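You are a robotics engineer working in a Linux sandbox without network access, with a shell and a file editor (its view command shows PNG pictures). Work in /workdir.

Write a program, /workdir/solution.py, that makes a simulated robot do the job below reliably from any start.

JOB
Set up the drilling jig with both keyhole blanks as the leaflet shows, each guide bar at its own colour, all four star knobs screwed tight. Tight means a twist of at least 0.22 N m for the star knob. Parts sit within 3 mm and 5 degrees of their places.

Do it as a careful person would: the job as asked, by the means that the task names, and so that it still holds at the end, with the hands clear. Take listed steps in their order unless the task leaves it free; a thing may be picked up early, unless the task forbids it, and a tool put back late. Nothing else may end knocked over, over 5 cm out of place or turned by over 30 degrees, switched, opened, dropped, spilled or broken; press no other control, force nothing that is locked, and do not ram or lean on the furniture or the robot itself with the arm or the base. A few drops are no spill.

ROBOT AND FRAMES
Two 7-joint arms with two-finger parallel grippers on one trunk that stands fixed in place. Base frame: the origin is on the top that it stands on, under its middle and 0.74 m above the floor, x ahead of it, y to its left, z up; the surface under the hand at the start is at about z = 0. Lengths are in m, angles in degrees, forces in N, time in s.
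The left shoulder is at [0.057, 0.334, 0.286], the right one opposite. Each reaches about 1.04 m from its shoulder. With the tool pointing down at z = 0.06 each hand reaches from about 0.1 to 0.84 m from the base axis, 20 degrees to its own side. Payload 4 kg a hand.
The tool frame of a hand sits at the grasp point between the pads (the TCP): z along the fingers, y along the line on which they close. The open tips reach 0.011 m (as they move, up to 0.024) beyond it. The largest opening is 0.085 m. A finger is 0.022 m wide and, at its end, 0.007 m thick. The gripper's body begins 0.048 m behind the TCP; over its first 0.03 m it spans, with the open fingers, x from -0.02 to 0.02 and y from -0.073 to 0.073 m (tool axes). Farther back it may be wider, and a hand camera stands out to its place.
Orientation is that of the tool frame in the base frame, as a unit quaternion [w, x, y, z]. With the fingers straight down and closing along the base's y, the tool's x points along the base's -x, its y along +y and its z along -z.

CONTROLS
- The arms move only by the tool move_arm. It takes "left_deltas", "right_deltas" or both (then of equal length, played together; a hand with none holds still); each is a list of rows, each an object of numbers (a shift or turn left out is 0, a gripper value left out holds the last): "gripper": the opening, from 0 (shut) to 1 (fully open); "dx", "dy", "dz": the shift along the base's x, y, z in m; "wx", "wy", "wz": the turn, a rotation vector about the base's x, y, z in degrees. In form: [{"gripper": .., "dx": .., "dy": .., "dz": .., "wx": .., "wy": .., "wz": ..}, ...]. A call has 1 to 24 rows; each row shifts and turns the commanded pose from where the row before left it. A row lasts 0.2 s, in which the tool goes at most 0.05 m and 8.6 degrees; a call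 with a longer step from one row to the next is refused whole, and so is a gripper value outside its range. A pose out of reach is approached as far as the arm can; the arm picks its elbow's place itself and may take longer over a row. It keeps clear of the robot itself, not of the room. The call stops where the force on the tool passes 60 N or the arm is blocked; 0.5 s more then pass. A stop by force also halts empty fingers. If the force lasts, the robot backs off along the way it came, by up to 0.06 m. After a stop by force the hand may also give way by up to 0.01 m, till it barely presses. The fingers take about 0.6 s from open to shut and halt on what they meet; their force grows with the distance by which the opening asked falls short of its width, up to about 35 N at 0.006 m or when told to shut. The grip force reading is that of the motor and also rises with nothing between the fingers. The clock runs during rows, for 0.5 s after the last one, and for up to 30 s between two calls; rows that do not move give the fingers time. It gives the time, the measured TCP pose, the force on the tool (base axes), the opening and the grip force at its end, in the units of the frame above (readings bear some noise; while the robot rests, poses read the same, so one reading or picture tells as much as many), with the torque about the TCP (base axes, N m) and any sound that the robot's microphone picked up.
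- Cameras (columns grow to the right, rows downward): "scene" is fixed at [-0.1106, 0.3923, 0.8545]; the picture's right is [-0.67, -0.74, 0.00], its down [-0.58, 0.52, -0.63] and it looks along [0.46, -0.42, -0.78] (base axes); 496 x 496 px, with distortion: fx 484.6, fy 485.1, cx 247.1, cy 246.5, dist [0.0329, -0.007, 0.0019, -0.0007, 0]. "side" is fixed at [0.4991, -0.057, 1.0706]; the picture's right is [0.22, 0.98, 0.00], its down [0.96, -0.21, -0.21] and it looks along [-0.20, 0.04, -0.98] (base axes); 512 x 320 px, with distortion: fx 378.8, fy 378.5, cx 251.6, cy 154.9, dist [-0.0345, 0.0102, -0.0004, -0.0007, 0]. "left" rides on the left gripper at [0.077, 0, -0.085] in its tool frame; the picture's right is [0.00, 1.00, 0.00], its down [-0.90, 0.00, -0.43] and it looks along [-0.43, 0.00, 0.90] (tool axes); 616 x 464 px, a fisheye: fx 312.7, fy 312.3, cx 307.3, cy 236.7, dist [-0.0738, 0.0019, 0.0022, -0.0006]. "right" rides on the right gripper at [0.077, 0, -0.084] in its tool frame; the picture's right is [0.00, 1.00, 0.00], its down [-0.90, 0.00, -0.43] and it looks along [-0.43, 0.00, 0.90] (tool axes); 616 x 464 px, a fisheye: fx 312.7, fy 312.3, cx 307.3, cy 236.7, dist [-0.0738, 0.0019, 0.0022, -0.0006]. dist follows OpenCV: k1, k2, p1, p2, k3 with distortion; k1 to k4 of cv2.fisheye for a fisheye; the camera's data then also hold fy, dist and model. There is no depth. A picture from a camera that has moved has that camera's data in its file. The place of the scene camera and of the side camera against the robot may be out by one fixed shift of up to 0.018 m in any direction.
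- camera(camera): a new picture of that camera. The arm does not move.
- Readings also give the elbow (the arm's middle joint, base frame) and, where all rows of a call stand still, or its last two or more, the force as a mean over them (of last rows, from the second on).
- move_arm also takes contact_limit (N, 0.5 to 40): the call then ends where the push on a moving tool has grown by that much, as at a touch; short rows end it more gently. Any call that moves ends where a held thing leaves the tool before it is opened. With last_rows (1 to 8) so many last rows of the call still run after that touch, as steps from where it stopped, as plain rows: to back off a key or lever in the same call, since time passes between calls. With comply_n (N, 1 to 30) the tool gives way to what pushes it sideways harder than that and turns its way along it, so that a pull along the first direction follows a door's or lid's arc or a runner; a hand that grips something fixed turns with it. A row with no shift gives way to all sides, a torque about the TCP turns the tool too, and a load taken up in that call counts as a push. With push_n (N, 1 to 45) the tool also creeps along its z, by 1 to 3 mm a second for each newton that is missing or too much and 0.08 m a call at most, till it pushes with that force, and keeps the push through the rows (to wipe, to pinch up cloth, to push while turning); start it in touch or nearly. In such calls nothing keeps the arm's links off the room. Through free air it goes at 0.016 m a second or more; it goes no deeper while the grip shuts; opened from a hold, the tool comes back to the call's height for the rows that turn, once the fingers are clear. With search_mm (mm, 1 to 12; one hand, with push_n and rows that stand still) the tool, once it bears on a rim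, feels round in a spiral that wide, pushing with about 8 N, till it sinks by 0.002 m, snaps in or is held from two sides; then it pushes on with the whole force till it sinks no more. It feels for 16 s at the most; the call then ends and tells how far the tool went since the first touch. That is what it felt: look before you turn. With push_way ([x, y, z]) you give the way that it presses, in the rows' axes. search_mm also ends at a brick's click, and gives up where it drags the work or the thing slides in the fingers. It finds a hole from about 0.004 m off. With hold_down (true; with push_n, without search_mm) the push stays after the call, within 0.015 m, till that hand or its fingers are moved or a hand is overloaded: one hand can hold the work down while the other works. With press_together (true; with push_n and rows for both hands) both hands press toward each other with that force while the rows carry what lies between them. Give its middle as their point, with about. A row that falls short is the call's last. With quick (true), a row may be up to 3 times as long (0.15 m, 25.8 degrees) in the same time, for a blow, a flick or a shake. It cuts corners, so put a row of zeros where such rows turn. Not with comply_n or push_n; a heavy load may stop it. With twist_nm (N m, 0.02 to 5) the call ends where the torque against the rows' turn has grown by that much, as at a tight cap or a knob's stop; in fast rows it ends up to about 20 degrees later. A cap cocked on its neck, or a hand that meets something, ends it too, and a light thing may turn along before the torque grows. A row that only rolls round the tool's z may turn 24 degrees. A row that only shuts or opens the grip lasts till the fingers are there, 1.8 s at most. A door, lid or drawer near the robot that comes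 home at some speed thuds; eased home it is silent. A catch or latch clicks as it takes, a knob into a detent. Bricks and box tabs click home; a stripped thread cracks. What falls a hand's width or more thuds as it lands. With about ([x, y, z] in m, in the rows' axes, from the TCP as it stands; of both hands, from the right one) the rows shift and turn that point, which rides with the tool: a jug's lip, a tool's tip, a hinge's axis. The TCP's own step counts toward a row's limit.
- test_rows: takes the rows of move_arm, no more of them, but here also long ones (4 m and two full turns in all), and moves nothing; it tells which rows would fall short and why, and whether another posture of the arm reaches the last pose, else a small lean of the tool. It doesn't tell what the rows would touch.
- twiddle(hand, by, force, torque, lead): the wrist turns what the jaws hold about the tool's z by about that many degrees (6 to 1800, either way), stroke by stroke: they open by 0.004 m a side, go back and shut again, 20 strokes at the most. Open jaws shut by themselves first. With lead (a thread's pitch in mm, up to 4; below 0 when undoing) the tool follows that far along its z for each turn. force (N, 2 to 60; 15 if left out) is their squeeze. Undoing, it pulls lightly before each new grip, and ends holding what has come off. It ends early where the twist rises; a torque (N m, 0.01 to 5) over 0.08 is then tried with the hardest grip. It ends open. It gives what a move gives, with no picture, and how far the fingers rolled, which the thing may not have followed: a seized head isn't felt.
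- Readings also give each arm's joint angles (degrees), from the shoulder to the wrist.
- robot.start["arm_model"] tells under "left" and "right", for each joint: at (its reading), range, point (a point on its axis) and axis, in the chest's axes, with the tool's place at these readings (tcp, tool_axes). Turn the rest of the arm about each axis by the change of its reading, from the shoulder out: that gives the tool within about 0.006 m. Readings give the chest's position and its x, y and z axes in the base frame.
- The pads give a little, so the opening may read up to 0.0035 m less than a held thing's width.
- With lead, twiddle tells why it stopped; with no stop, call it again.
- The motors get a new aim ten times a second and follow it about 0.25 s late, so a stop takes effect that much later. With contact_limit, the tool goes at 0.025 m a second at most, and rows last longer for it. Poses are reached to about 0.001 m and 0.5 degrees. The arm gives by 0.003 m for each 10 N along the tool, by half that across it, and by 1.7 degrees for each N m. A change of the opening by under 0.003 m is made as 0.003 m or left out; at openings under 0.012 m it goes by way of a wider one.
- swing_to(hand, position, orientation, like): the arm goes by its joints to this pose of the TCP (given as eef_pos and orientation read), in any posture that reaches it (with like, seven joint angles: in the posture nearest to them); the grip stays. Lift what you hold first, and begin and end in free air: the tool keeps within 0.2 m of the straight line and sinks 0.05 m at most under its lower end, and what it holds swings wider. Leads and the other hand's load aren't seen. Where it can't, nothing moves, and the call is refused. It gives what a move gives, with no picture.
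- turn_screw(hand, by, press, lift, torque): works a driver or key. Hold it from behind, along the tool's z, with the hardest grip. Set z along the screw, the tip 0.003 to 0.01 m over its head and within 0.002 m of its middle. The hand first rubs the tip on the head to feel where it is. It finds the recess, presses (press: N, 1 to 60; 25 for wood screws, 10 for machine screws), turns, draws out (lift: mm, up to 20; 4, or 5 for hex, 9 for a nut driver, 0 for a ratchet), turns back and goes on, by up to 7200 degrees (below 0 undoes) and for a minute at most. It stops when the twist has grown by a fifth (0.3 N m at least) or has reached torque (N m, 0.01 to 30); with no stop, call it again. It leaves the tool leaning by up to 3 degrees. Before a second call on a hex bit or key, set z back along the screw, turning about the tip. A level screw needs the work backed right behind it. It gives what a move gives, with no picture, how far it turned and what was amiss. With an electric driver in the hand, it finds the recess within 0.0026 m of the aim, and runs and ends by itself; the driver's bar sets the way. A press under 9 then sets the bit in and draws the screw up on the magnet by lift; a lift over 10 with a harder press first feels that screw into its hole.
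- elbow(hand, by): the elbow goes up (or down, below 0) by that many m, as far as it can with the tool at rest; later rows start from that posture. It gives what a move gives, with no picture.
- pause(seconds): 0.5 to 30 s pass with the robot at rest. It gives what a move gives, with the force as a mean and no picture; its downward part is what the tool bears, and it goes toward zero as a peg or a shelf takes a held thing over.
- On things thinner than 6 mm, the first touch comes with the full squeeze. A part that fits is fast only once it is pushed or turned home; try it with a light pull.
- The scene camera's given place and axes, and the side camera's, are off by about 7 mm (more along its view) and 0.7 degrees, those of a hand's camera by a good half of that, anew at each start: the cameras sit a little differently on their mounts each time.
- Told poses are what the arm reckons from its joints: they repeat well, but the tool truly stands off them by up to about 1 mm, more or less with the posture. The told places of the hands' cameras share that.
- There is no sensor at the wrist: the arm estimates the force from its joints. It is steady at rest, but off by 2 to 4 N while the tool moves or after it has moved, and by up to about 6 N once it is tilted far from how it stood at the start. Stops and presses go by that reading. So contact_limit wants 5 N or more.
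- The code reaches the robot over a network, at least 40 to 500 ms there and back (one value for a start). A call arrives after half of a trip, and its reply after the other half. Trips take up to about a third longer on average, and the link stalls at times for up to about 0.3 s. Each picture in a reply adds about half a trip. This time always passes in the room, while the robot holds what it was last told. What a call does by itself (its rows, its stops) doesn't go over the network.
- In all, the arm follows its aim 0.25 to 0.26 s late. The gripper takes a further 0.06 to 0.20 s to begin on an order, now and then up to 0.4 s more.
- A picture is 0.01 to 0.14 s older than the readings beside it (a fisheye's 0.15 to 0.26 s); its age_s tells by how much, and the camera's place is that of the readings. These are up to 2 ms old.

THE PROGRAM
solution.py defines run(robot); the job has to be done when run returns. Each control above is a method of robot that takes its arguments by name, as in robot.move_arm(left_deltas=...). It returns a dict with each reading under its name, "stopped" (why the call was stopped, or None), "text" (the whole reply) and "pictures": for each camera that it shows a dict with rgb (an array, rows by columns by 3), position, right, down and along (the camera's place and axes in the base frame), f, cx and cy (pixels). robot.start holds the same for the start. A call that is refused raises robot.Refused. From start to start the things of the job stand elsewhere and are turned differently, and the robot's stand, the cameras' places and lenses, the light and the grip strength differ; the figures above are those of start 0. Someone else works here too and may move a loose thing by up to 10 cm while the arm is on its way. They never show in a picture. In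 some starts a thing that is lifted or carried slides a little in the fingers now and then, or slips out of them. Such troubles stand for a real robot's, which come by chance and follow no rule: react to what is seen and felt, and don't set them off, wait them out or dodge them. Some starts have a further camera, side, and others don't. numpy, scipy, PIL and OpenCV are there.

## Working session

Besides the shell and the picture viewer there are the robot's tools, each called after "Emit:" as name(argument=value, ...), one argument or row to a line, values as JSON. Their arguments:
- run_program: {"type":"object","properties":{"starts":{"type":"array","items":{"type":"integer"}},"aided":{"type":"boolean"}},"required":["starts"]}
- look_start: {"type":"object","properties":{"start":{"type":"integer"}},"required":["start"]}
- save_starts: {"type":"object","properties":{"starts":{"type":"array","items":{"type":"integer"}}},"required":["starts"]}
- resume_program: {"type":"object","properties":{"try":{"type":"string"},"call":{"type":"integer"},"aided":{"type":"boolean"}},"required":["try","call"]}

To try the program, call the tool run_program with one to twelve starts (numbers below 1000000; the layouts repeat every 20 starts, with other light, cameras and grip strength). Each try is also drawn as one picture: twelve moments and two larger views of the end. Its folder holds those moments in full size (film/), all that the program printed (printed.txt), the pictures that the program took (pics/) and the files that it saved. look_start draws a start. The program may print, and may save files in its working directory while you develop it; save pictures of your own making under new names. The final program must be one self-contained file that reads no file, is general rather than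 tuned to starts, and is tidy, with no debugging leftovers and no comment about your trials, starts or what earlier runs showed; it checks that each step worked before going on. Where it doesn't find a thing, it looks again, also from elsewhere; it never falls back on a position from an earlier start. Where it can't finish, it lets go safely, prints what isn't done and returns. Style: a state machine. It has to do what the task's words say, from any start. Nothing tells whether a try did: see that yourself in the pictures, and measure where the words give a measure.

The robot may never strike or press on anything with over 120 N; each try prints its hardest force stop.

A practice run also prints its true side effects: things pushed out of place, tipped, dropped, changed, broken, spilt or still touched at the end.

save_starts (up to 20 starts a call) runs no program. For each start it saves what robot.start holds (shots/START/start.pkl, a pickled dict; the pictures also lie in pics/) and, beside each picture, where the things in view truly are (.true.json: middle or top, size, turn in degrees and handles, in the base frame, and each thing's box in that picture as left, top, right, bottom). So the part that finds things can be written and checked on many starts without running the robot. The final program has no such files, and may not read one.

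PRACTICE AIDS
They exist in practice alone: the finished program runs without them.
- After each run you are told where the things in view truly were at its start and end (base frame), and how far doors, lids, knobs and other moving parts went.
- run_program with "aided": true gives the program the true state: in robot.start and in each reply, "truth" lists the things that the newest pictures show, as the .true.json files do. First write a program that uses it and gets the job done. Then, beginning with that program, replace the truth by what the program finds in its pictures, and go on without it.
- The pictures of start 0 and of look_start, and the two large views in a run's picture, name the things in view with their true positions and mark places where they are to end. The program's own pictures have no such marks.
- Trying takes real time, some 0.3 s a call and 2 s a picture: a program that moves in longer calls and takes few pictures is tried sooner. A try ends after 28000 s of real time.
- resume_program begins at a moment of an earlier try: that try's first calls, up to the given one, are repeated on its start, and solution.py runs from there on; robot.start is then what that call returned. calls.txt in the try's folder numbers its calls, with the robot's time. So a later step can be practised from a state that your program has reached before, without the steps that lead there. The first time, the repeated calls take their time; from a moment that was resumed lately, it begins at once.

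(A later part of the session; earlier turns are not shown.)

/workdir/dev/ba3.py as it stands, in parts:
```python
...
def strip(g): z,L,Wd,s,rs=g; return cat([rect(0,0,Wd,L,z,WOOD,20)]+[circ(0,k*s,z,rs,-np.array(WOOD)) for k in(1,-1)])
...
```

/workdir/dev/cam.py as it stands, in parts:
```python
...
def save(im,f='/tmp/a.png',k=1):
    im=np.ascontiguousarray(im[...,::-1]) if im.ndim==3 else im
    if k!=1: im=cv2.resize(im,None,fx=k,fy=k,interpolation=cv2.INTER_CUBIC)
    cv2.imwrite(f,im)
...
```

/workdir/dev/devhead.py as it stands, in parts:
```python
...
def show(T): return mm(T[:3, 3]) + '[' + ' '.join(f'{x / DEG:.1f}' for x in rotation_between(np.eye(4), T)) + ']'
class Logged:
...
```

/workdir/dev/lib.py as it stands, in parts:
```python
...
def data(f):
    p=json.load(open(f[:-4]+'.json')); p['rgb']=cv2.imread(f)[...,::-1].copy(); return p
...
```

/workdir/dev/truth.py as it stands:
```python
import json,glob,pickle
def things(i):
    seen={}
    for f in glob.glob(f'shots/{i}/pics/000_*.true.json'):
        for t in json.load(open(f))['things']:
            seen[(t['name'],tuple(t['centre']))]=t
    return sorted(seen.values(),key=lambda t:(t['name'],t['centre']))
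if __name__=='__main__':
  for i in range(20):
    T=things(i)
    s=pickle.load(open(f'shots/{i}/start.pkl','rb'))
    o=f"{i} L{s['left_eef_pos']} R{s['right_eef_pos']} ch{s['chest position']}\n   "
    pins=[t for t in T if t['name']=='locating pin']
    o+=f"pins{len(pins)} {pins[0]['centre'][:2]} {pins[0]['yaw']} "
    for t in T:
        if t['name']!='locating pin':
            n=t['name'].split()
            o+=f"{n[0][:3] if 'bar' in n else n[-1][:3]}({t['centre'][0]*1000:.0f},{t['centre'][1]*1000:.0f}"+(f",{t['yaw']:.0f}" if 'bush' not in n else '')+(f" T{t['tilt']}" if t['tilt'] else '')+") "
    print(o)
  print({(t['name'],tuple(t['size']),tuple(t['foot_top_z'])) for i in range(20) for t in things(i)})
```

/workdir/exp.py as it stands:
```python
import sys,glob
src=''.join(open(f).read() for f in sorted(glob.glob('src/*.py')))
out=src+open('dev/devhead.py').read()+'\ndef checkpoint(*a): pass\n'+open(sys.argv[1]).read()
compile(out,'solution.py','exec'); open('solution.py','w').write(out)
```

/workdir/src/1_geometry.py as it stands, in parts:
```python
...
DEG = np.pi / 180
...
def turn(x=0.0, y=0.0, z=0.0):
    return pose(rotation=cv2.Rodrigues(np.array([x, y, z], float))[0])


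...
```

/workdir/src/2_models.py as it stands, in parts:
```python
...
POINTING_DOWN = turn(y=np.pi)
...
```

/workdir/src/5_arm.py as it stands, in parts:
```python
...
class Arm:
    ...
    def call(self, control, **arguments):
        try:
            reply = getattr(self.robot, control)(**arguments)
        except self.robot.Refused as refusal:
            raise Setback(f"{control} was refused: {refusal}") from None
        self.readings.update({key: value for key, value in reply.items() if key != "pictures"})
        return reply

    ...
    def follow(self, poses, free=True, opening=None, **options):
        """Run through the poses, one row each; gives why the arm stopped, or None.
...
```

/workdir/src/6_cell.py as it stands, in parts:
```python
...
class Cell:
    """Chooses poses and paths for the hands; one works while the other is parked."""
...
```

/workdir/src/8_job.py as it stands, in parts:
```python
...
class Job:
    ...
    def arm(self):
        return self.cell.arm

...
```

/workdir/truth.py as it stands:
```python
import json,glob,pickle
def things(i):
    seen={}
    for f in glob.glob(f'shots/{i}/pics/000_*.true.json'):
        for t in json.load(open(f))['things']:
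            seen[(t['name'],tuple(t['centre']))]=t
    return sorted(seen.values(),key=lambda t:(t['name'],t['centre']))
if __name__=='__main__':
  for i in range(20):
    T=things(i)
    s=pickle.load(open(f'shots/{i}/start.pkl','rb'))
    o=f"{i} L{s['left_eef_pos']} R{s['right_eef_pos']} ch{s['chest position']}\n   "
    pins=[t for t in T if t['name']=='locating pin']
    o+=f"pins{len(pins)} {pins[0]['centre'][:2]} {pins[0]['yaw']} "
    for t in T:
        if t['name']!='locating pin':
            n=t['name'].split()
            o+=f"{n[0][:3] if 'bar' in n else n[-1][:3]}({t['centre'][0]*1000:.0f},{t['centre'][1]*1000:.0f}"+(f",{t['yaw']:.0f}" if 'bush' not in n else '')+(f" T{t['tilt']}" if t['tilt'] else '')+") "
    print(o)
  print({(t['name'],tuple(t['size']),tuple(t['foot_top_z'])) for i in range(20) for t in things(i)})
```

```bash
cd /workdir; grep -v "star knob at" runs/013_start5/printed.txt | sed -n '/== 6/,$p' | cut -c1-190; grep -n twiddle runs/013_start5/log.txt | cut -c1-700; tail -5 runs/013_start0/log.txt | cut -c1-400
```

```text
== 6 backing strip call 216
   backing strip [284.1 -151.1 -0.6][0.0 0.0 0.5] 0.91 edge 0.99 156
   backing strip [159.1 -181.4 -0.4][-0.0 -0.0 65.7] 0.83 edge 1.00 109
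   backing strip [208.8 -201.4 0.4][0.0 0.0 67.5] 0.61 edge 0.45 109
   plan left cost 2.5 grip [-0.0 22.0 25.1][0.0 -0.0 90.0]
   again [-0.3 0.5 -0.2][0.0 -0.0 -0.0] 0.96 156
   gripped 30.0 off [-0.0 0.4 -0.1][0.2 0.0 -0.1] then [0.2 -0.2 -0.6][-0.1 0.1 -0.0]
   plate [1.1 0.1 0.7][-0.0 -0.0 0.1] at seat [1.1 0.2 0.7] 0.89 190; held [0.3 -0.5 0.5][0.1 -0.6 0.1] [0.5 -0.0 -0.7] 0.78 134
   down [0.2 0.2 -0.2] [-0.5 -0.1 32.8] F [-0.2 -0.9  1.2] True
   searched 0.8 -0.1 -0.4] [-2.3 -0.6 -1.0] F [ 0.5 -0.4 -0.7]
   down 0.7 -0.2 -0.4] [-1.9 -0.5 -1.0] F [0.2 0.6 3.9] False
   check [-0.7 -0.4 -1.0][0.0 -0.0 -0.1] 0.72 156
== 7 backing strip call 242
   backing strip [158.7 -180.8 -0.4][0.0 0.0 65.5] 0.84 edge 0.99 156
   plan left cost 2.9 grip [-0.0 22.0 25.1][-0.0 -0.0 -90.0]
   again [0.1 0.3 0.1][-0.1 0.0 0.1] 0.98 149
   gripped 30.0 off [0.4 0.1 0.7][-0.2 0.0 0.1] then [-0.2 -0.1 -0.5][0.0 0.0 0.0]
   plate [-0.3 0.4 0.7][-0.0 -0.0 -0.0] at seat [-0.3 0.4 0.7] 0.90 160; held [1.4 -0.2 1.5][0.0 -0.3 -0.2] [0.2 -1.3 -1.4] 0.70 82
   down -0.4 -0.4 0.2] [0.0 0.0 30.5] F [-0.2  0.4 -1.1] True
   searched 0.9 -0.1 -0.1] [-1.5 0.0 -1.9] F [-0.5  0.9  0.2]
   down 0.9 -0.1 -0.1] [-1.5 0.0 -1.9] F [-0.6  1.4  2.4] False
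   check [-1.3 -0.3 -0.9][0.0 -0.0 -0.1] 0.83 149
== 8 keyhole blank call 268
   keyhole blank [301.6 282.9 17.0][0.0 -0.0 0.5] 0.89 edge 0.98 167
   keyhole blank [300.9 406.6 17.2][0.0 -0.0 -179.5] 0.72 edge 1.00 116
   plan right cost 1.5 grip [-4.2 -25.9 26.8][0.0 -0.0 175.0]
   again [-1.4 0.3 0.4][0.0 -0.1 -0.5] 0.94 122
   gripped 35.9 off [-1.0 -0.4 0.4][0.1 0.1 0.0] then [-0.1 0.2 -0.2][-0.1 0.0 -0.0]
   plate [1.3 -0.1 -0.0][-0.0 0.0 -0.1] at seat [1.3 -0.1 -0.0] 0.83 193; held [0.1 -1.7 0.3][0.2 -0.1 0.2] [0.3 1.8 -0.2] 0.87 85
   down ][0.3 0.1 0.3] [0.7 1.0 -0.9] F [-1.4  0.5  2.1] False
   check [1.6 1.2 -1.0][0.0 -0.1 0.1] 0.97 145
== 9 keyhole blank call 298
   keyhole blank [300.2 407.3 17.2][-0.0 0.0 -180.0] 0.88 edge 0.99 167
   plan left cost 3.0 grip [-4.2 -25.9 26.8][-0.0 -0.0 -5.0]
   again [-1.2 0.5 -0.4][0.0 0.0 0.4] 0.95 133
   gripped 35.9 off [-0.0 0.3 0.5][-0.1 -0.1 -0.3] then [0.3 -0.0 -0.3][0.2 0.2 0.5]
   plate [-0.5 0.3 0.1][0.0 -0.0 0.0] at seat [-0.5 0.3 0.1] 0.97 180; held [-1.4 1.6 0.7][-0.2 -0.4 0.2] [1.8 1.5 -0.6] 0.88 74
   down ][0.1 0.1 0.0] [0.5 0.4 -1.5] F [-1.3  0.4  5.1] False
   check [0.5 0.2 -1.1][-0.0 -0.1 -0.2] 0.91 125
== 10 red guide bar call 328
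   red guide bar [397.6 -161.9 -0.4][0.0 -0.0 -1.1] 0.87 edge 1.00 202
   plan left cost 2.9 grip [-0.0 22.0 44.5][0.0 -0.0 90.0]
   again [0.4 0.6 -0.2][-0.0 0.0 0.0] 0.95 202
   gripped 24.0 off [0.2 -0.3 -0.0][-0.0 -0.2 -0.1] then [-0.0 0.0 -0.4][0.0 0.0 0.0]
   plate [1.0 -0.3 0.5][-0.1 -0.0 0.0] at seat [1.0 -0.2 0.5] 0.86 157; held [0.4 -0.4 0.8][0.1 -0.3 0.0] [0.5 -0.1 -0.9] 0.71 168
   down [-0.0 0.1 0.0] [-0.1 -1.0 21.5] F [-0.8  0.6  0.1] True
   searched -1.2 -0.6 0.7] [-2.0 0.5 1.9] F [-0.1  0.4 -1.1]
   down -1.1 -0.5 0.5] [-2.2 0.5 0.8] F [ 0.1  0.3 -2.4] True
   check [-0.6 -0.0 0.8][0.1 0.0 0.7] 0.61 202
== 11 blue guide bar call 353
   blue guide bar [342.1 -170.7 -0.3][0.0 -0.0 175.3] 0.85 edge 0.97 202
   blue guide bar [347.4 -108.4 0.5][0.0 0.0 175.3] 0.57 edge 0.34 202
   plan left cost 2.6 grip [-0.0 -22.0 44.5][-0.0 -0.0 -90.0]
   again [0.1 0.2 0.1][0.1 -0.0 -0.0] 0.95 202
   gripped 24.0 off [-0.5 0.2 0.3][-0.2 0.3 0.0] then [0.2 -0.4 -0.5][0.1 0.1 0.0]
   plate [-0.2 0.4 0.1][-0.0 -0.0 -0.0] at seat [-0.2 0.4 0.1] 0.86 139; held [-0.8 -0.6 0.5][0.1 -0.1 -0.2] [0.7 0.9 -0.6] 0.79 169
   down [0.1 -0.2 0.4] [-0.3 -0.3 -1.5] F [-1.   0.3  4.4] False
   check [-0.3 -0.4 -1.2][-0.1 0.0 0.5] 0.63 202
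== 12 drill bush call 376
   drill bush at [425.6 190.3] 0.88 top 0.97 side 0.69
   plan left cost 3.3 grip [0.0 -0.0 34.8][0.0 -0.0 180.0]
   again [-0.4 -0.2 -0.0][0.0 -0.0 -0.0] 1.00 14
   gripped 15.7 off [-0.1 -0.3 -0.1][0.1 -0.1 -0.1] then [0.0 0.0 0.1][-0.1 -0.0 0.0]
   plate [-0.3 -0.4 -0.1][-0.0 -0.0 -0.0] at seat [-0.3 -0.5 -0.1] 0.97 78; held [0.1 0.3 0.1][-0.1 -0.1 0.0] [-0.1 -0.3 -0.1] 0.89 9
   down [0.1 -0.0 0.5] [-0.0 0.0 1.7] F [-0.5 -1.1 -0.5] True
   searched -1.0 -0.3 0.1] [1.2 2.5 -1.5] F [-0.5 -1.3  0.6]
   down -0.9 -0.4 0.2] [1.2 2.5 -1.5] F [-0.4 -1.   2.6] False
   check [1.7 0.5 -0.0][0.0 0.0 -0.0] 0.92 13
== 13 drill bush call 402
   drill bush at [442.4 -192.8] 0.81 top 0.98 side 0.63
   plan left cost 2.2 grip [0.0 -0.0 34.8][0.0 -0.0 135.0]
   again [-0.2 -0.8 -0.0][0.0 -0.0 -0.0] 1.00 13
   gripped 15.9 off [0.1 0.4 0.3][-0.0 0.0 -0.2] then [0.0 0.0 -0.3][0.0 0.0 0.0]
   plate [-1.0 -0.3 -0.1][-0.0 -0.0 -0.0] at seat [-1.1 -0.4 -0.1] 0.96 114; held [-0.2 0.0 -0.0][0.0 -0.1 -0.0] [-0.1 0.1 0.0] 1.00 8
   down -0.0 -0.0 0.4] [0.5 -0.3 -1.2] F [-1.1  0.2  4. ] False
   check [0.1 -1.2 -0.0][0.0 0.0 -0.0] 1.00 13
== 14 drill bush call 426
   drill bush at [441.0 349.1] 0.81 top 0.98 side 0.63
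   plan left cost 2.2 grip [0.0 0.0 34.8][-0.0 -0.0 -120.0]
   again [0.7 0.1 -0.0][-0.0 0.0 -0.0] 1.00 14
   gripped 15.9 off [-0.1 -0.1 -0.7][-0.3 0.2 0.3] then [-0.0 0.1 0.0][0.0 0.0 0.0]
   plate [0.9 0.2 0.4][0.0 -0.0 0.1] at seat [0.8 0.0 0.4] 0.80 193; held [0.4 0.5 0.1][-0.1 -0.0 -0.0] [0.5 -0.4 -0.1] 0.70 10
   down 0.0 -0.2 -0.2] [0.6 -0.2 7.5] F [ 0.9 -0.3 -0.6] True
   searched [0.2 0.1 -0.2] [-2.0 -0.2 2.0] F [0.7 0.9 1.1]
   down [0.2 0.1 -0.2] [-2.0 -0.5 2.0] F [ 0.2 -0.3  1.3] True
   searched 1.4 -0.3 -0.5] [-1.2 3.0 1.1] F [-0.6 -0.6 -0.8]
   down 1.3 -0.3 -0.5] [-1.2 3.0 1.1] F [-0.6 -0.2 -0.1] True
   check [0.5 1.9 -0.0][-0.0 -0.0 -0.0] 0.92 13
== 15 drill bush call 454
   drill bush at [140.1 -5.4] 0.80 top 0.98 side 0.63
   plan left cost 3.0 grip [0.0 -0.0 34.8][0.0 -0.0 180.0]
   again [-0.0 0.2 -0.0][0.0 0.0 -0.0] 1.00 14
   gripped 15.7 off [-0.4 -0.1 0.5][0.0 0.3 0.3] then [0.0 0.1 -0.1][-0.1 0.0 -0.0]
   plate [-0.8 -0.1 -0.1][-0.0 -0.1 0.0] at seat [-0.8 -0.0 -0.1] 0.77 136; held [-0.5 0.5 -0.1][-0.1 -0.1 0.0] [-0.2 -0.8 0.1] 0.78 9
   down ][0.1 0.1 0.3] [0.2 0.3 8.1] F [ 0.6  0.9 -0.2] True
   searched -0.8 -1.3 0.9] [-2.1 1.9 1.7] F [10.3 -3.5  3.8]
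   down -0.8 -1.3 0.9] [-2.0 2.2 1.7] F [ 0.9  1.3 -0.1] True
   searched -1.8 -0.7 0.7] [0.3 3.6 1.2] F [-1.2 -1.7  0.2]
   down -1.8 -0.7 0.9] [0.5 3.6 1.2] F [-1.  -0.9  0.7] True
   check [-0.9 1.2 -0.0][-0.0 -0.0 -0.0] 1.00 13
== 16 star knob call 482
   plan left cost 0.0 grip [0.0 -0.0 40.4][0.0 -0.0 180.0]
   again [-0.9 0.1 0.0][0.0 0.0 0.0] 0.78 48
   gripped 30.0 off [-0.1 0.5 0.5][0.2 0.2 -0.0] then [0.0 0.1 -0.4][-0.1 -0.0 -0.0]
   plate [2.5 0.1 0.2][0.0 0.0 0.0] at seat [2.5 0.1 0.2] 0.79 116; held [0.1 0.3 -0.4][-0.1 0.1 -0.1] [0.4 -0.1 0.4] 0.74 23
   traced [0.1 -0.8 0.0] 0.6858978770423344
   down [0.4 0.1 -0.0] [0.1 -0.5 9.5] F [ 0.   0.7 -0.8] True
   twiddle [-0.2 -0.4 19.5] the grip shut on nothing
   check [0.1 -0.5 0.0][0.0 0.0 -17.9] 0.77 48
== 17 star knob call 507
   plan left cost 0.1 grip [0.0 -0.0 40.4][0.0 -0.0 180.0]
   again [-0.7 -1.1 0.0][0.0 0.0 -0.0] 0.78 48
   gripped 30.0 off [0.2 -0.3 -0.5][-0.1 0.0 -0.2] then [-0.2 0.2 0.1][0.0 0.1 0.0]
   plate [0.6 -0.3 0.6][-0.0 -0.0 -0.1] at seat [0.5 -0.3 0.6] 0.73 103; held [-0.2 -0.3 -0.1][0.1 0.1 -0.0] [0.3 0.3 0.1] 0.62 21
   traced [-0.1 -0.2 0.0] 0.6845296120280417
   down [0.3 -0.0 0.1] [0.6 -0.1 9.9] F [-1.   1.6 -1.2] True
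   twiddle [0.9 0.4 7.1] the grip shut on nothing
   check [-0.9 -2.4 0.0][0.0 0.0 -15.4] 0.25 48
== 18 star knob call 532
   plan left cost 0.6 grip [-0.0 0.0 40.4][-0.0 -0.0 -60.0]
   again [0.1 -1.1 0.0][0.0 0.0 -0.0] 0.82 48
   gripped 30.0 off [0.7 0.3 0.2][0.1 0.1 0.2] then [-0.0 0.1 -0.3][0.0 -0.0 -0.6]
   plate [0.3 0.3 -0.3][0.0 -0.0 0.0] at seat [0.3 0.2 -0.3] 0.90 109; held [0.7 0.3 -0.2][-0.0 0.3 -0.1] [0.6 0.8 0.2] 0.61 23
   traced [0.7 0.9 0.0] 0.5858800176653678
   down -0.3 -0.0 0.1] [1.3 -0.5 9.4] F [ 0.4 -0.2 -0.6] True
   twiddle [1.9 -0.2 6.1] the grip shut on nothing
   check [2.4 -0.6 0.0][0.0 0.0 2.1] 0.13 48
== 19 star knob call 557
   plan right cost 1.6 grip [0.0 -0.0 40.4][0.0 -0.0 120.0]
   again [-2.1 1.3 0.0][0.0 0.0 0.0] 0.77 48
   gripped 30.0 off [0.3 0.5 0.3][-0.4 -0.2 -0.3] then [-0.2 -0.1 -0.3][0.0 0.1 0.5]
   plate [-0.4 -0.2 0.1][-0.0 -0.0 -0.1] at seat [-0.5 -0.2 0.2] 0.78 174; held [0.4 -0.3 0.0][0.1 -0.2 -0.1] [0.2 0.3 -0.0] 0.81 21
   traced [0.2 0.2 0.0] 0.5407398667072137
   down [-0.2 0.0 0.3] [-0.5 -0.1 6.8] F [-1.9  0.  -0.6] True
   twiddle [-0.1 -0.2 5.0] None
   twiddle [-0.2 0.3 3.0] None
   twiddle [-0.3 0.2 1.6] the twist at the wrist rose to the torque asked for
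   check [-0.2 0.3 0.0][0.0 0.0 -12.5] 0.80 48
left 0 cpu 132
422:503 t=1074.5 twiddle {'hand': 'left', 'by': 1800, 'force': 25, 'torque': 0.35, 'lead': 1.25} -> [364.7 171.2 117.4] F [0.4, 1.2, 0.4] M [-0.23, 0.23, 0.08] open 0.0 q [5.5, 24.4, -29.5, 121.1, 20.4, 38.7, 26.1] 
443:528 t=1141.1 twiddle {'hand': 'left', 'by': 1800, 'force': 25, 'torque': 0.35, 'lead': 1.25} -> [365.2 7.5 106.0] F [-1.1, 0.1, -0.5] M [-0.08, -0.05, 0.11] open 0.0 q [38.7, 33.2, -11.2, 103.1, 8.6, 44.7, 25.3] 
464:553 t=1215.2 twiddle {'hand': 'left', 'by': 1800, 'force': 25, 'torque': 0.35, 'lead': 1.25} -> [270.8 171.6 104.3] F [1.9, 1.1, -0.3] M [-0.19, 0.32, 0.05] open 0.0 q [11.2, 19.1, -31.5, 134.9, 20.2, 30.4, -4.1] 
489:582 t=1338.1 twiddle {'hand': 'right', 'by': 1800, 'force': 25, 'torque': 0.35, 'lead': 1.25} -> [267.1 7.9 103.1] F [-1.8, -0.1, 0.4] M [-0.04, -0.52, -0.23] open 0.0451 q [89.3, 33.3, 44.8, 114.4, -33.7, 45.4, -175.2] 
490:583 t=1400.3 twiddle {'hand': 'right', 'by': 1800, 'force': 25, 'torque': 0.35, 'lead': 1.25} -> [267.0 8.4 101.1] F [-1.2, -0.2, -0.8] M [0.09, -0.23, 0.15] open 0.0451 q [90.7, 34.1, 46.0, 114.2, -33.6, 45.7, -175.6] 
491:584 t=1467.4 twiddle {'hand': 'right', 'by': 1800, 'force': 25, 'torque': 0.35, 'lead': 1.25} -> [266.9 8.3 99.7] F [0.6, 0.3, -1.0] M [0.08, -0.22, -0.23] open 0.0451 q [53.0, 28.9, -7.8, 113.0, 6.7, 38.4, -17.4] 
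354 t=626.3 swing_to {'hand': 'right', 'position': [0.341, -0.272, 0.115], 'orientation': [-0.0, 0.708, -0.706, -0.0], 'like': [11.608, 16.333, 0.0, 131.178, -0.009, 32.489, -101.418]} -> [340.9 -271.9 115.4] F [0.5, -0.1, 0.0] M [0.11, 0.07, 0.0] open 0.085 q [11.3, 16.3, -0.4, 131.1, 0.6, 32.7, -101.9] 
355 t=627.6 move_arm {'right_deltas': '1rows dx=0.5 dy=-0.3 dz=-21.1 wx=0.2 wy=-0.2 wz=-0.1 g=0.3670588235294117'} -> [341.4 -272.3 93.6] F [0.7, -0.2, 0.6] M [0.2, -0.01, 0.12] open 0.0317 q [10.9, 19.6, -0.3, 132.9, 0.0, 27.2, -101.4] 
357 camera right
358 t=629.9 move_arm {'right_deltas': '1rows dx=-0.7 dy=0.1 dz=-14.3 wx=-0.1 wy=0.1 wz=0.4 g=None'} -> [340.7 -272.5 79.8] F [-0.8, -1.2, 0.9] M [0.37, -0.29, 0.21] open 0.0317 q [10.9, 21.9, -0.4, 133.9, 0.0, 24.0, -100.9] 
359 t=632.3 move_arm {'right_deltas': '8rows dx=0.0 dy=0.1 dz=-35.2 wx=-0.1 wy=0.0 wz=-0.0 g=None', 'contact_limit': 7} -> [341.4 -272.3 51.1] F [-0.2, 0.3, 0.7] M [0.27, -0.07, 0.11] open 0.0317 q [11.1, 27.1, 0.0, 135.5, -0.4, 17.2, -100.4] 
```

View /workdir/runs/013_start5/film.png

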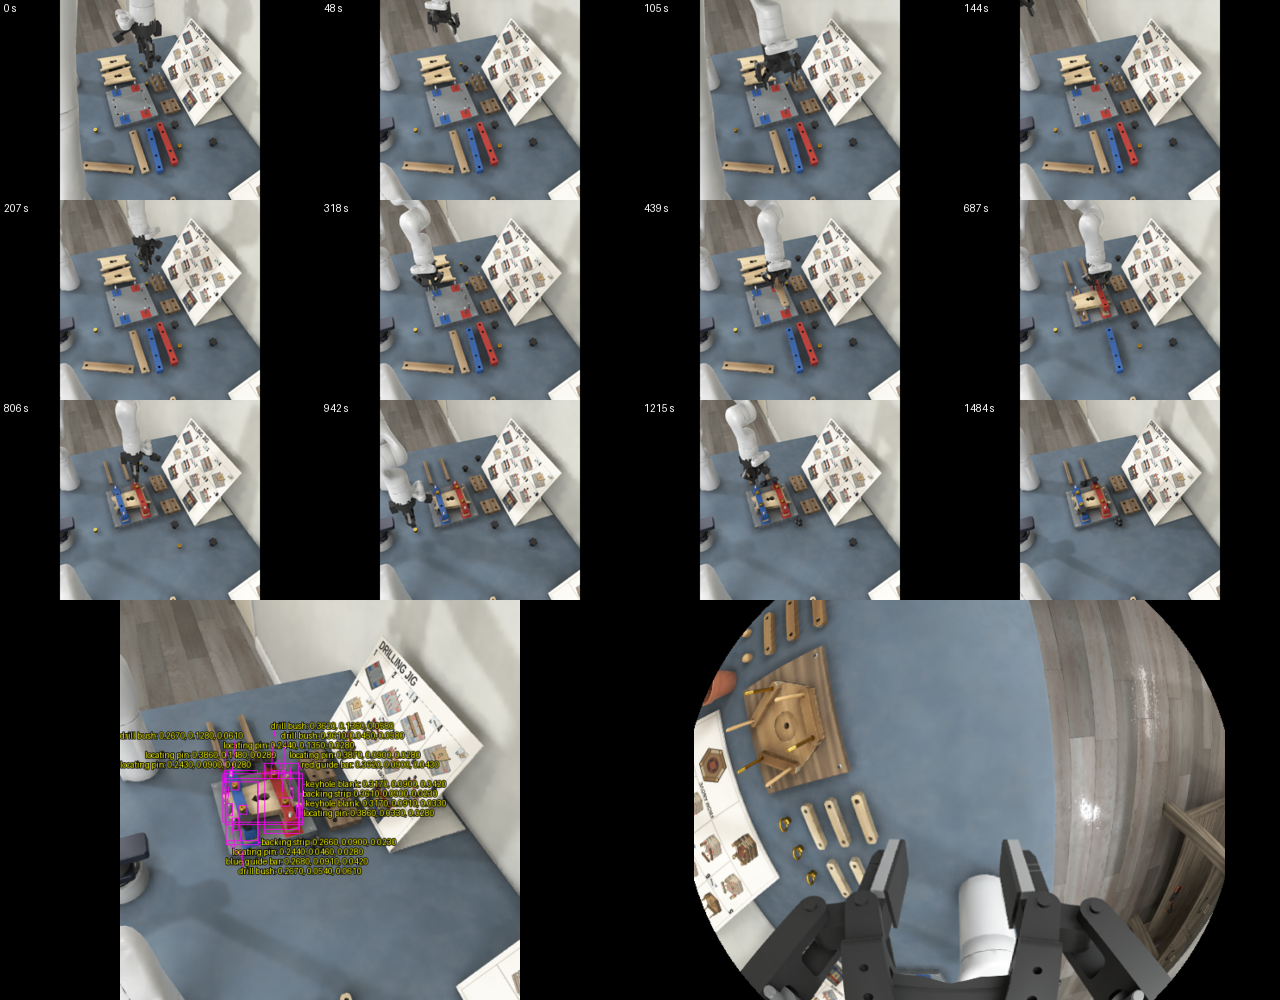

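View /workdir/runs/013_start0/film.png

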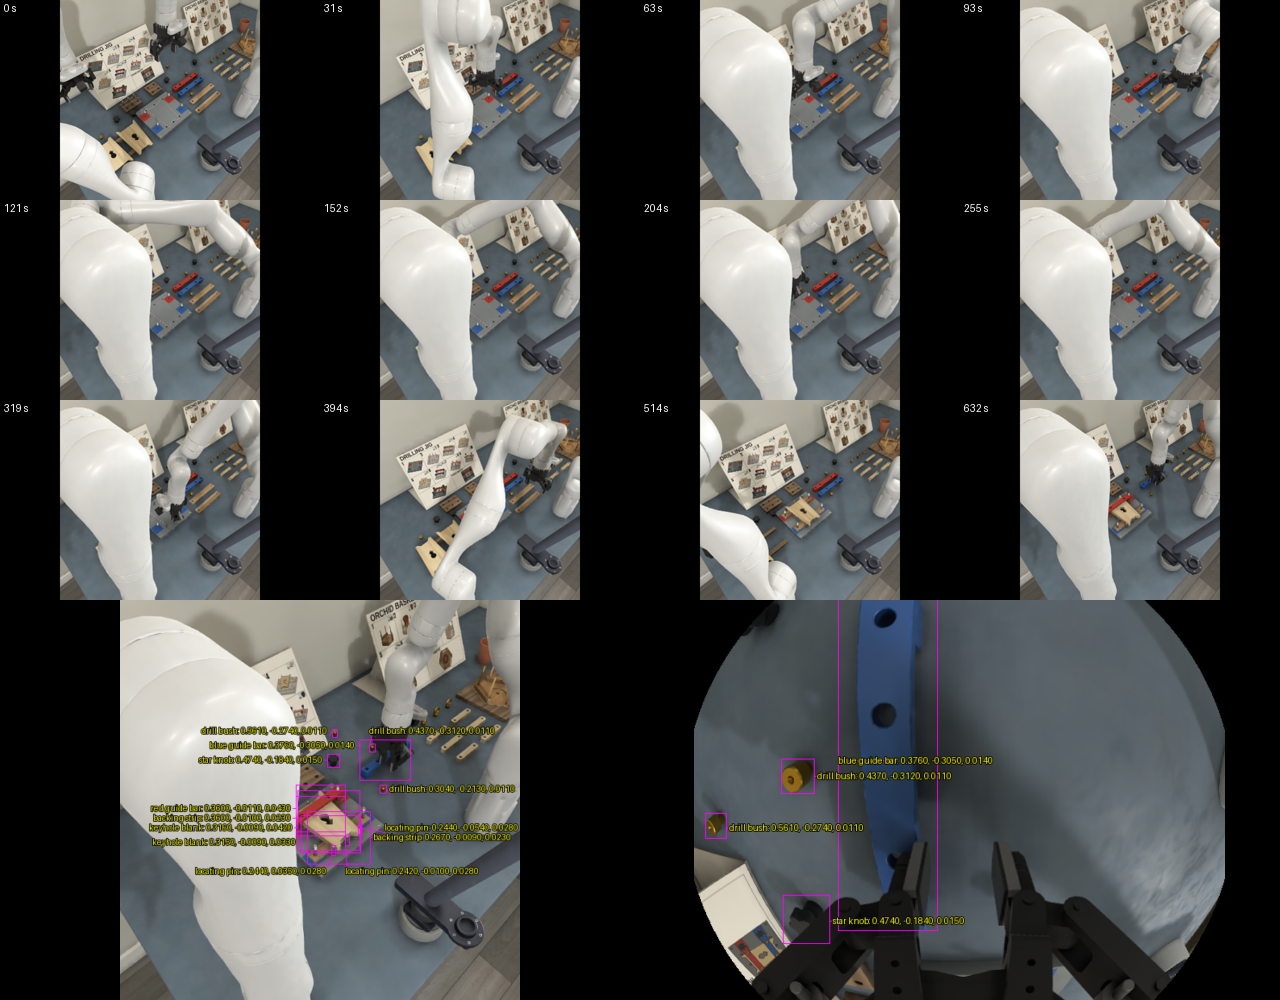

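```bash
cd /workdir && grep -E "^(39[5-9]|44[6-9]|45[0-2]|47[5-9]|480|50[0-5]|58[0-6]) " runs/013_start5/log.txt | sed -e "s/'left_deltas': //; s/'right_deltas': //" | cut -c1-300; grep -n twiddle runs/013_start5/calls.txt | cut -c1-600; ls runs/013_start5/pics | tail -22
```

```text
395 t=789.1 move_arm {'1rows dx=-0.3 dy=-0.5 dz=-10.6 wx=0.2 wy=-0.2 wz=0.1 g=None'} -> [362.1 134.7 96.7] F [1.2, -0.6, -0.1] M [0.0, 0.36, 0.33] open 0.0157 q [32.8, 25.7, 0.0, 119.8, 0.2, 34.7, -18.9] 
396 t=791.4 move_arm {'6rows dx=0.0 dy=0.0 dz=-15.9 wx=0.0 wy=0.0 wz=0.0 g=None', 'contact_limit': 8} -> [362.3 134.4 85.6] F [-0.5, -1.1, -0.5] M [0.07, 0.05, 0.05] open 0.0157 q [32.7, 27.1, -0.1, 120.4, 0.2, 32.6, -18.8] 
397 t=799.5 move_arm {'2rows dx=0.0 dy=0.0 dz=0.0 wx=0.0 wy=0.0 wz=0.0 g=None', 'push_n': 12, 'search_mm': 4, 'push_way': [0, 0, -1]} -> [363.5 136.9 82.4] F [-0.5, -1.3, 0.6] M [0.1, -0.07, 0.06] open 0.0157 q [30.8, 27.2, -1.1, 121.3, -0.4, 30.8, -17.0] 
398 t=800.7 move_arm {'1rows dx=0.0 dy=0.0 dz=-1.5 wx=0.0 wy=0.0 wz=0.0 g=None', 'contact_limit': 8} -> [363.5 136.9 82.4] F [-0.4, -1.0, 2.6] M [0.12, 0.01, 0.07] open 0.0157 q [30.9, 27.2, -1.1, 121.3, -0.4, 30.8, -17.1] 
399 t=802.0 move_arm {'1rows dx=0.0 dy=0.0 dz=0.0 wx=0.0 wy=0.0 wz=0.0 g=0.24705882352941178'} -> [363.7 136.7 81.6] F [0.1, -0.5, 2.7] M [0.05, 0.1, -0.08] open 0.0213 q [31.0, 27.4, -1.0, 121.3, -0.3, 30.8, -17.1] 
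446 t=889.5 move_arm {'6rows dx=0.0 dy=0.0 dz=-16.1 wx=0.0 wy=0.0 wz=0.0 g=None', 'contact_limit': 8} -> [270.1 125.7 92.0] F [0.9, -0.3, -0.6] M [-0.13, 0.23, 0.27] open 0.0159 q [43.9, 20.3, -0.5, 132.1, 1.1, 27.2, -60.7] 
447 t=894.1 move_arm {'2rows dx=0.0 dy=0.0 dz=0.0 wx=0.0 wy=0.0 wz=0.0 g=None', 'push_n': 12, 'search_mm': 4, 'push_way': [0, 0, -1]} -> [267.5 125.7 86.5] F [0.7, 0.9, 1.1] M [0.0, 0.04, 0.11] open 0.0159 q [44.1, 21.3, -0.6, 132.5, 0.9, 26.4, -60.8] 
448 t=895.6 move_arm {'2rows dx=0.0 dy=0.0 dz=-5.0 wx=0.0 wy=0.0 wz=0.0 g=None', 'contact_limit': 8} -> [267.5 125.4 86.5] F [0.2, -0.3, 1.3] M [-0.01, 0.07, 0.1] open 0.0159 q [44.0, 21.3, -0.6, 132.5, 0.8, 26.3, -60.8] 
449 t=903.5 move_arm {'2rows dx=0.0 dy=0.0 dz=0.0 wx=0.0 wy=0.0 wz=0.0 g=None', 'push_n': 12, 'search_mm': 4, 'push_way': [0, 0, -1]} -> [268.3 128.9 85.6] F [-0.6, -0.6, -0.8] M [-0.03, -0.07, 0.01] open 0.0159 q [41.9, 20.8, -1.5, 134.0, 0.0, 24.0, -58.4] 
450 t=905.1 move_arm {'2rows dx=0.0 dy=0.0 dz=-4.1 wx=0.0 wy=0.0 wz=0.0 g=None', 'contact_limit': 8} -> [268.3 128.9 85.6] F [-0.6, -0.2, -0.1] M [-0.08, -0.1, 0.03] open 0.0159 q [42.0, 20.8, -1.4, 134.0, 0.0, 24.0, -58.5] 
451 t=906.9 move_arm {'1rows dx=0.0 dy=0.0 dz=0.0 wx=0.0 wy=0.0 wz=0.0 g=0.24705882352941178'} -> [268.3 128.9 85.5] F [-0.6, -0.2, -0.8] M [-0.06, -0.12, 0.05] open 0.0216 q [42.0, 20.8, -1.4, 134.0, 0.0, 24.0, -58.5] 
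452 t=908.9 move_arm {'5rows dx=0.0 dy=0.0 dz=50.0 wx=0.0 wy=0.0 wz=0.0 g=None'} -> [268.3 129.0 135.9] F [-0.5, -0.7, -0.5] M [-0.06, 0.03, -0.18] open 0.0216 q [41.7, 12.8, -1.7, 130.2, -0.3, 35.7, -58.2] 
475 t=977.5 move_arm {'2rows dx=0.0 dy=0.0 dz=0.0 wx=0.0 wy=0.0 wz=0.0 g=None', 'push_n': 12, 'search_mm': 4, 'push_way': [0, 0, -1]} -> [266.1 53.5 85.0] F [10.3, -3.5, 3.8] M [-0.19, -0.21, 0.0] open 0.0157 q [55.1, 25.2, 1.7, 124.7, 0.3, 28.7, -85.1] 
476 t=979.0 move_arm {'2rows dx=0.0 dy=0.0 dz=-4.7 wx=0.0 wy=0.0 wz=0.0 g=None', 'contact_limit': 8} -> [266.2 53.8 85.0] F [0.9, 1.3, -0.1] M [-0.05, 0.2, -0.05] open 0.0157 q [55.1, 25.2, 1.8, 124.7, 0.2, 28.7, -85.1] 
477 t=987.3 move_arm {'2rows dx=0.0 dy=0.0 dz=0.0 wx=0.0 wy=0.0 wz=0.0 g=None', 'push_n': 12, 'search_mm': 4, 'push_way': [0, 0, -1]} -> [268.5 55.2 84.5] F [-1.2, -1.7, 0.2] M [0.1, -0.08, 0.02] open 0.0157 q [53.2, 25.1, 0.8, 125.1, -0.9, 27.9, -82.8] 
478 t=988.9 move_arm {'2rows dx=0.0 dy=0.0 dz=-4.2 wx=0.0 wy=0.0 wz=0.0 g=None', 'contact_limit': 8} -> [268.7 55.2 84.5] F [-1.0, -0.9, 0.7] M [0.07, -0.07, 0.02] open 0.0157 q [53.1, 25.1, 0.8, 125.1, -1.0, 27.9, -82.8] 
479 t=990.3 move_arm {'1rows dx=0.0 dy=0.0 dz=0.0 wx=0.0 wy=0.0 wz=0.0 g=0.24705882352941178'} -> [268.7 55.2 84.4] F [-1.0, -1.3, 0.2] M [0.1, -0.09, 0.02] open 0.0213 q [53.1, 25.1, 0.8, 125.1, -1.0, 27.9, -82.8] 
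480 t=992.2 move_arm {'5rows dx=0.0 dy=0.0 dz=50.0 wx=0.0 wy=0.0 wz=0.0 g=None'} -> [269.0 55.0 134.8] F [-0.4, -0.7, 0.7] M [-0.01, 0.02, -0.14] open 0.0213 q [53.3, 18.4, 1.1, 121.6, -0.7, 38.1, -83.0] 
500 camera left
501 t=1033.6 move_arm {'1rows dx=2.5 dy=0.2 dz=-10.5 wx=0.2 wy=0.3 wz=0.0 g=None'} -> [365.4 170.9 112.2] F [-0.1, -0.7, -1.2] M [0.1, 0.11, 0.07] open 0.03 q [28.7, 22.2, 1.3, 121.5, 0.0, 36.5, -72.9] 
502 t=1035.5 move_arm {'6rows dx=0.0 dy=0.0 dz=-17.1 wx=0.0 wy=0.0 wz=0.0 g=None', 'contact_limit': 8} -> [365.0 171.1 107.4] F [0.0, 0.7, -0.8] M [-0.22, 0.09, 0.18] open 0.03 q [28.7, 22.8, 1.3, 121.9, 0.0, 35.5, -72.9] 
503 t=1074.5 twiddle {'hand': 'left', 'by': 1800, 'force': 25, 'torque': 0.35, 'lead': 1.25} -> [364.7 171.2 117.4] F [0.4, 1.2, 0.4] M [-0.23, 0.23, 0.08] open 0.0 q [5.5, 24.4, -29.5, 121.1, 20.4, 38.7, 26.1] 
504 t=1076.0 move_arm {'1rows dx=0.0 dy=0.0 dz=0.0 wx=0.0 wy=0.0 wz=0.0 g=0.3964705882352941'} -> [364.7 171.2 117.4] F [0.7, 1.0, 0.3] M [-0.22, 0.27, 0.07] open 0.034 q [5.5, 24.4, -29.5, 121.1, 20.4, 38.7, 26.1] 
505 t=1077.9 move_arm {'5rows dx=0.0 dy=0.0 dz=50.0 wx=0.0 wy=0.0 wz=0.0 g=None'} -> [364.7 171.1 167.5] F [0.4, -0.7, -0.7] M [0.03, 0.05, -0.14] open 0.034 q [1.7, 18.6, -33.1, 116.9, 14.8, 47.8, 31.6] 
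580 t=1271.4 move_arm {'1rows dx=-0.9 dy=-0.5 dz=-10.4 wx=-0.3 wy=0.1 wz=0.4 g=None'} -> [266.9 8.2 111.7] F [-1.3, 0.2, -0.5] M [0.07, -0.37, 0.0] open 0.03 q [57.7, 27.4, -0.9, 111.9, 0.4, 41.1, -58.6] 
581 t=1273.5 move_arm {'6rows dx=0.0 dy=0.0 dz=-16.8 wx=0.0 wy=0.0 wz=0.0 g=None', 'contact_limit': 8} -> [266.7 8.0 104.9] F [-1.9, 0.0, -0.6] M [-0.02, -0.51, -0.03] open 0.03 q [57.7, 28.1, -0.8, 112.5, 0.5, 39.7, -58.6] 
582 t=1338.1 twiddle {'hand': 'right', 'by': 1800, 'force': 25, 'torque': 0.35, 'lead': 1.25} -> [267.1 7.9 103.1] F [-1.8, -0.1, 0.4] M [-0.04, -0.52, -0.23] open 0.0451 q [89.3, 33.3, 44.8, 114.4, -33.7, 45.4, -175.2] 
583 t=1400.3 twiddle {'hand': 'right', 'by': 1800, 'force': 25, 'torque': 0.35, 'lead': 1.25} -> [267.0 8.4 101.1] F [-1.2, -0.2, -0.8] M [0.09, -0.23, 0.15] open 0.0451 q [90.7, 34.1, 46.0, 114.2, -33.6, 45.7, -175.6] 
584 t=1467.4 twiddle {'hand': 'right', 'by': 1800, 'force': 25, 'torque': 0.35, 'lead': 1.25} -> [266.9 8.3 99.7] F [0.6, 0.3, -1.0] M [0.08, -0.22, -0.23] open 0.0451 q [53.0, 28.9, -7.8, 113.0, 6.7, 38.4, -17.4] 
585 t=1468.5 move_arm {'1rows dx=0.0 dy=0.0 dz=0.0 wx=0.0 wy=0.0 wz=0.0 g=0.5305882352941176'} -> [266.9 8.3 99.7] F [0.7, 0.2, -1.0] M [0.11, -0.21, -0.24] open 0.0451 q [53.0, 28.9, -7.8, 113.0, 6.7, 38.4, -17.4] 
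586 t=1470.5 move_arm {'5rows dx=0.0 dy=0.0 dz=50.0 wx=0.0 wy=0.0 wz=0.0 g=None'} -> [266.9 7.9 150.1] F [-1.5, 0.4, -1.2] M [0.01, -0.33, -0.11] open 0.0451 q [52.0, 23.5, -8.9, 109.6, 5.4, 47.2, -16.2] 
503:503 1074.5 s twiddle
528:528 1141.1 s twiddle
553:553 1215.2 s twiddle
582:582 1338.1 s twiddle
583:583 1400.3 s twiddle
584:584 1467.4 s twiddle
572_left.json
572_left.png
581_left.json
581_left.png
589_left.json
589_left.png
593_left.json
593_left.png
598_left.json
598_left.png
607_left.json
607_left.png
615_left.json
615_left.png
619_left.json
619_left.png
628_right.json
628_right.png
637_right.json
637_right.png
648_right.json
648_right.png
```

```bash
cd /workdir && python3 - <<'E'
import sys; sys.path.insert(0,'dev')
from lib import *
fs=sorted(glob.glob('runs/013_start5/pics/*.png'))
fs=[f for f in fs if 540<=int(os.path.basename(f)[:3])]
print([os.path.basename(f) for f in fs])
sel=fs[-15:]
ims=[]
for f in sel:
    im=data(f)['rgb'].copy(); cv2.putText(im,os.path.basename(f),(5,20),0,0.7,(255,255,0),2); ims.append(im)
save(tile(ims,4),k=0.75)
E
```

```text
['541_left.png', '546_left.png', '555_left.png', '563_left.png', '567_left.png', '572_left.png', '581_left.png', '589_left.png', '593_left.png', '598_left.png', '607_left.png', '615_left.png', '619_left.png', '628_right.png', '637_right.png', '648_right.png']
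```

View /tmp/a.png

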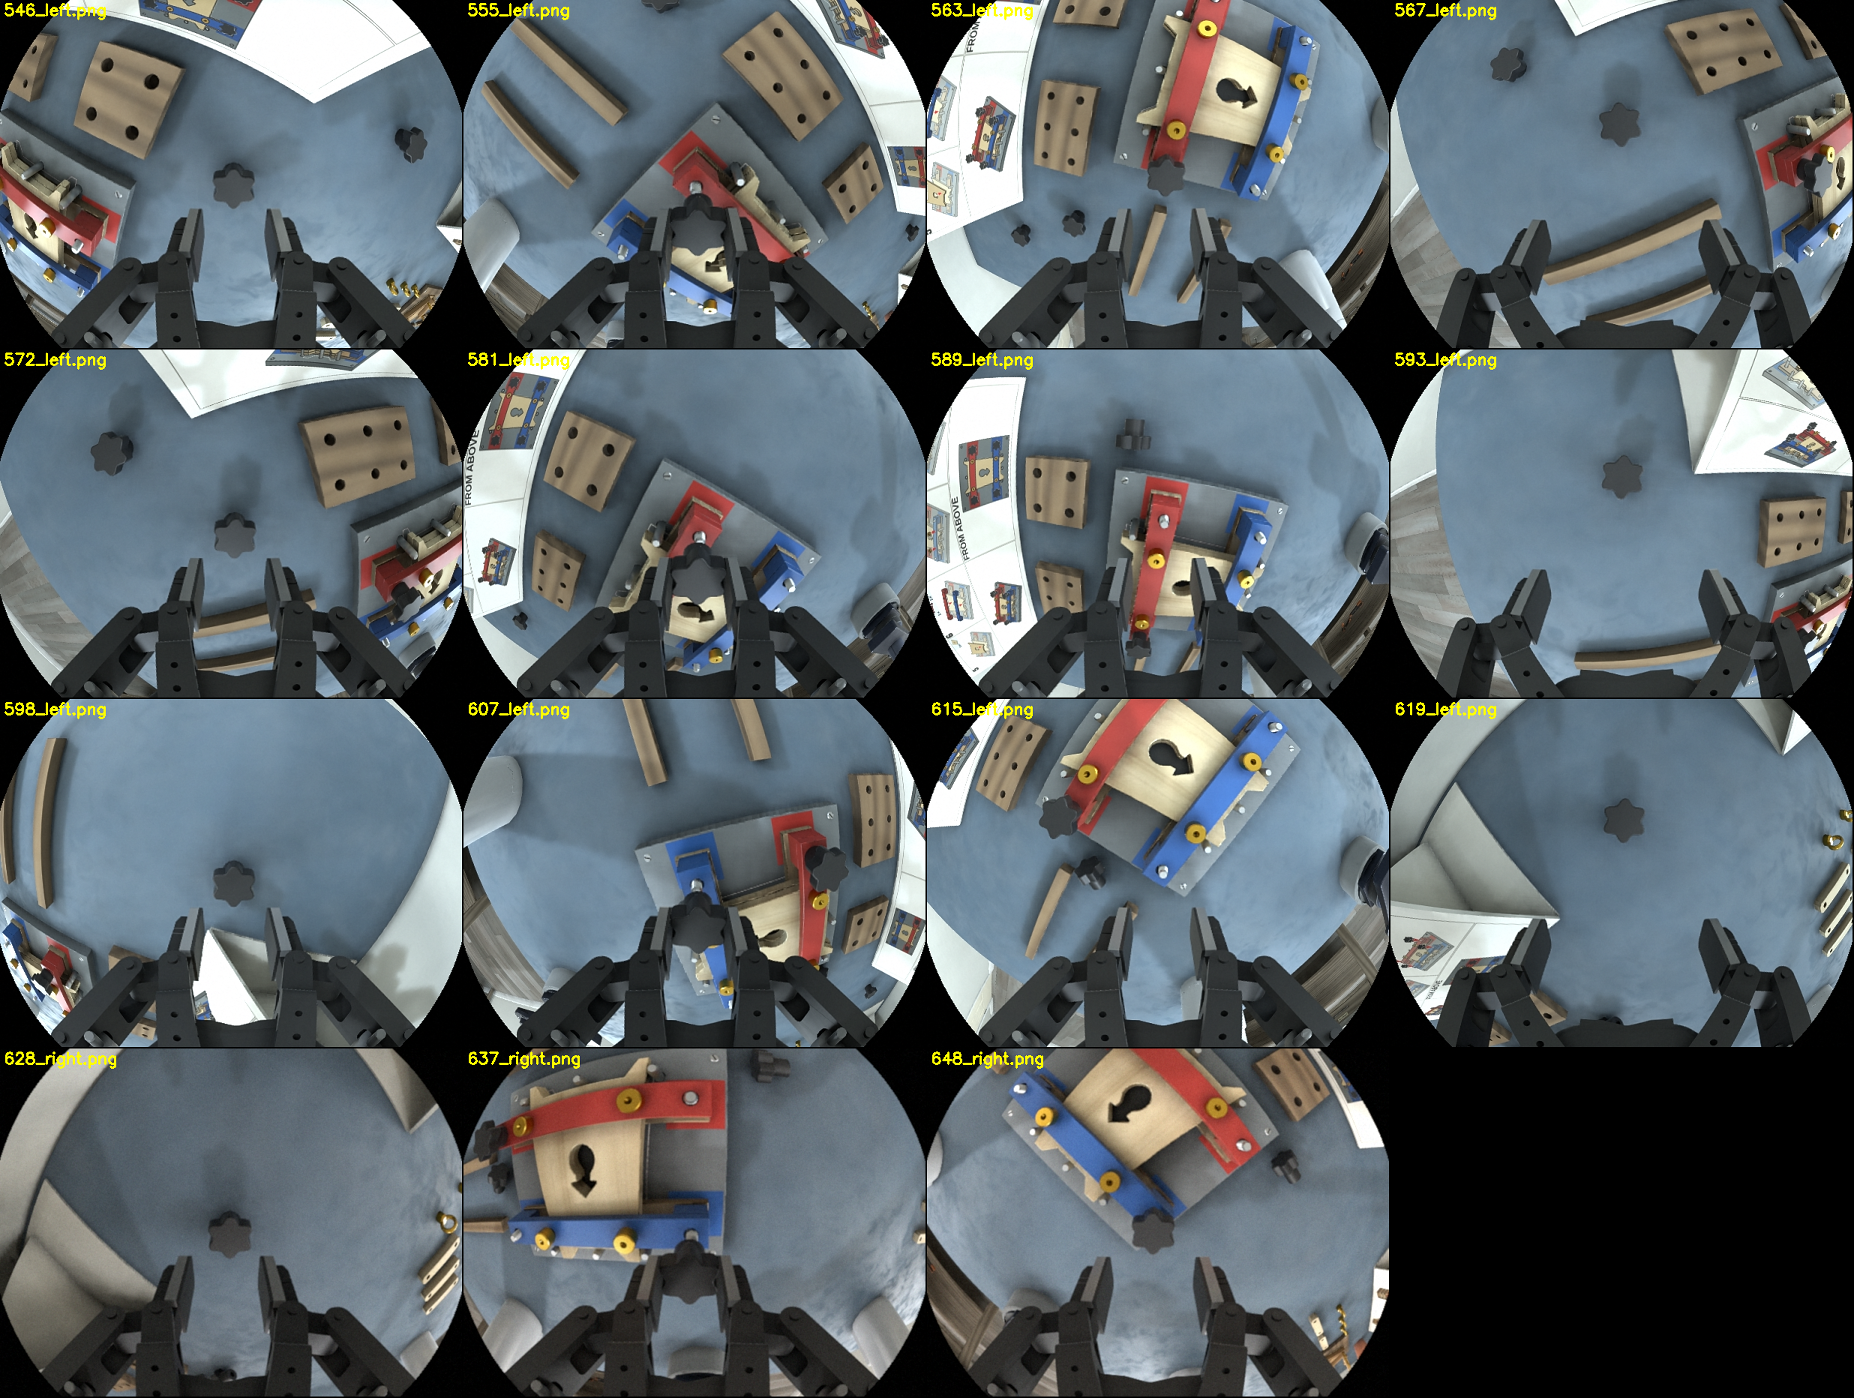

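```bash
cd /workdir && cat > dev/e2.py <<'E'
def run(robot):
    robot = Logged(robot); cell = Cell(robot); arm = cell.arms[0]
    def rep(s):
        r = arm.readings; t = r['text']
        extra = ' | '.join(l for l in t.split('\n') if not l.split(':')[0].strip() in r and l.strip())
        keys = {k: v for k, v in r.items() if k not in robot.start and k not in ('text',)}
        print(s, r['clock'], show(arm.T @ POINTING_DOWN), r['left_wrist_force'], r['left_ft_torque'], r['left_opening'], r['left_joint angles'][2::4], extra, keys)
    rep('start')
    arm.follow([arm.aim] * 2, push_n=8, search_mm=3, push_way=[0, 0, -1]); rep('searched')
    for k in range(3):
        arm.follow([arm.aim @ turn(z=15*DEG*(i+1)) for i in range(4)], push_n=6); rep('turned')
    for k in range(5):
        arm.call("twiddle", hand=arm.name, by=1800, force=25, torque=0.35, lead=1.25); rep('twiddle')
        if arm.readings['stopped']: break
    for tq in (0.5, 0.7, 1.0, 1.4):
        arm.call("twiddle", hand=arm.name, by=120, force=25, torque=tq, lead=1.25); rep(f'twiddle {tq}')
E
python3 exp.py dev/e2.py; grep -E "^52[6-8] " runs/013_start5/log.txt | cut -c1-250
```

```text
526 t=1116.0 move_arm {'left_deltas': '1rows dx=0.6 dy=-0.4 dz=-11.2 wx=-0.2 wy=0.1 wz=-0.1 g=None'} -> [364.7 7.0 113.3] F [0.1, 0.7, -0.8] M [-0.18, 0.18, 0.12] open 0.03 q [45.2, 31.8, -2.1, 103.0, 1.9, 45.4, 11.2] 
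527 t=1117.8 move_arm {'left_deltas': '6rows dx=0.0 dy=0.0 dz=-17.2 wx=0.0 wy=0.0 wz=0.0 g=None', 'contact_limit': 8} -> [364.9 7.0 108.8] F [-1.0, 1.6, -1.2] M [-0.21, -0.03, 0.11] open 0.03 q [45.2, 32.3, -2.2, 103.2, 2.0, 44.7, 11.1] 
528 t=1141.1 twiddle {'hand': 'left', 'by': 1800, 'force': 25, 'torque': 0.35, 'lead': 1.25} -> [365.2 7.5 106.0] F [-1.1, 0.1, -0.5] M [-0.08, -0.05, 0.11] open 0.0 q [38.7, 33.2, -11.2, 103.1, 8.6, 44.7, 25.3] 
```

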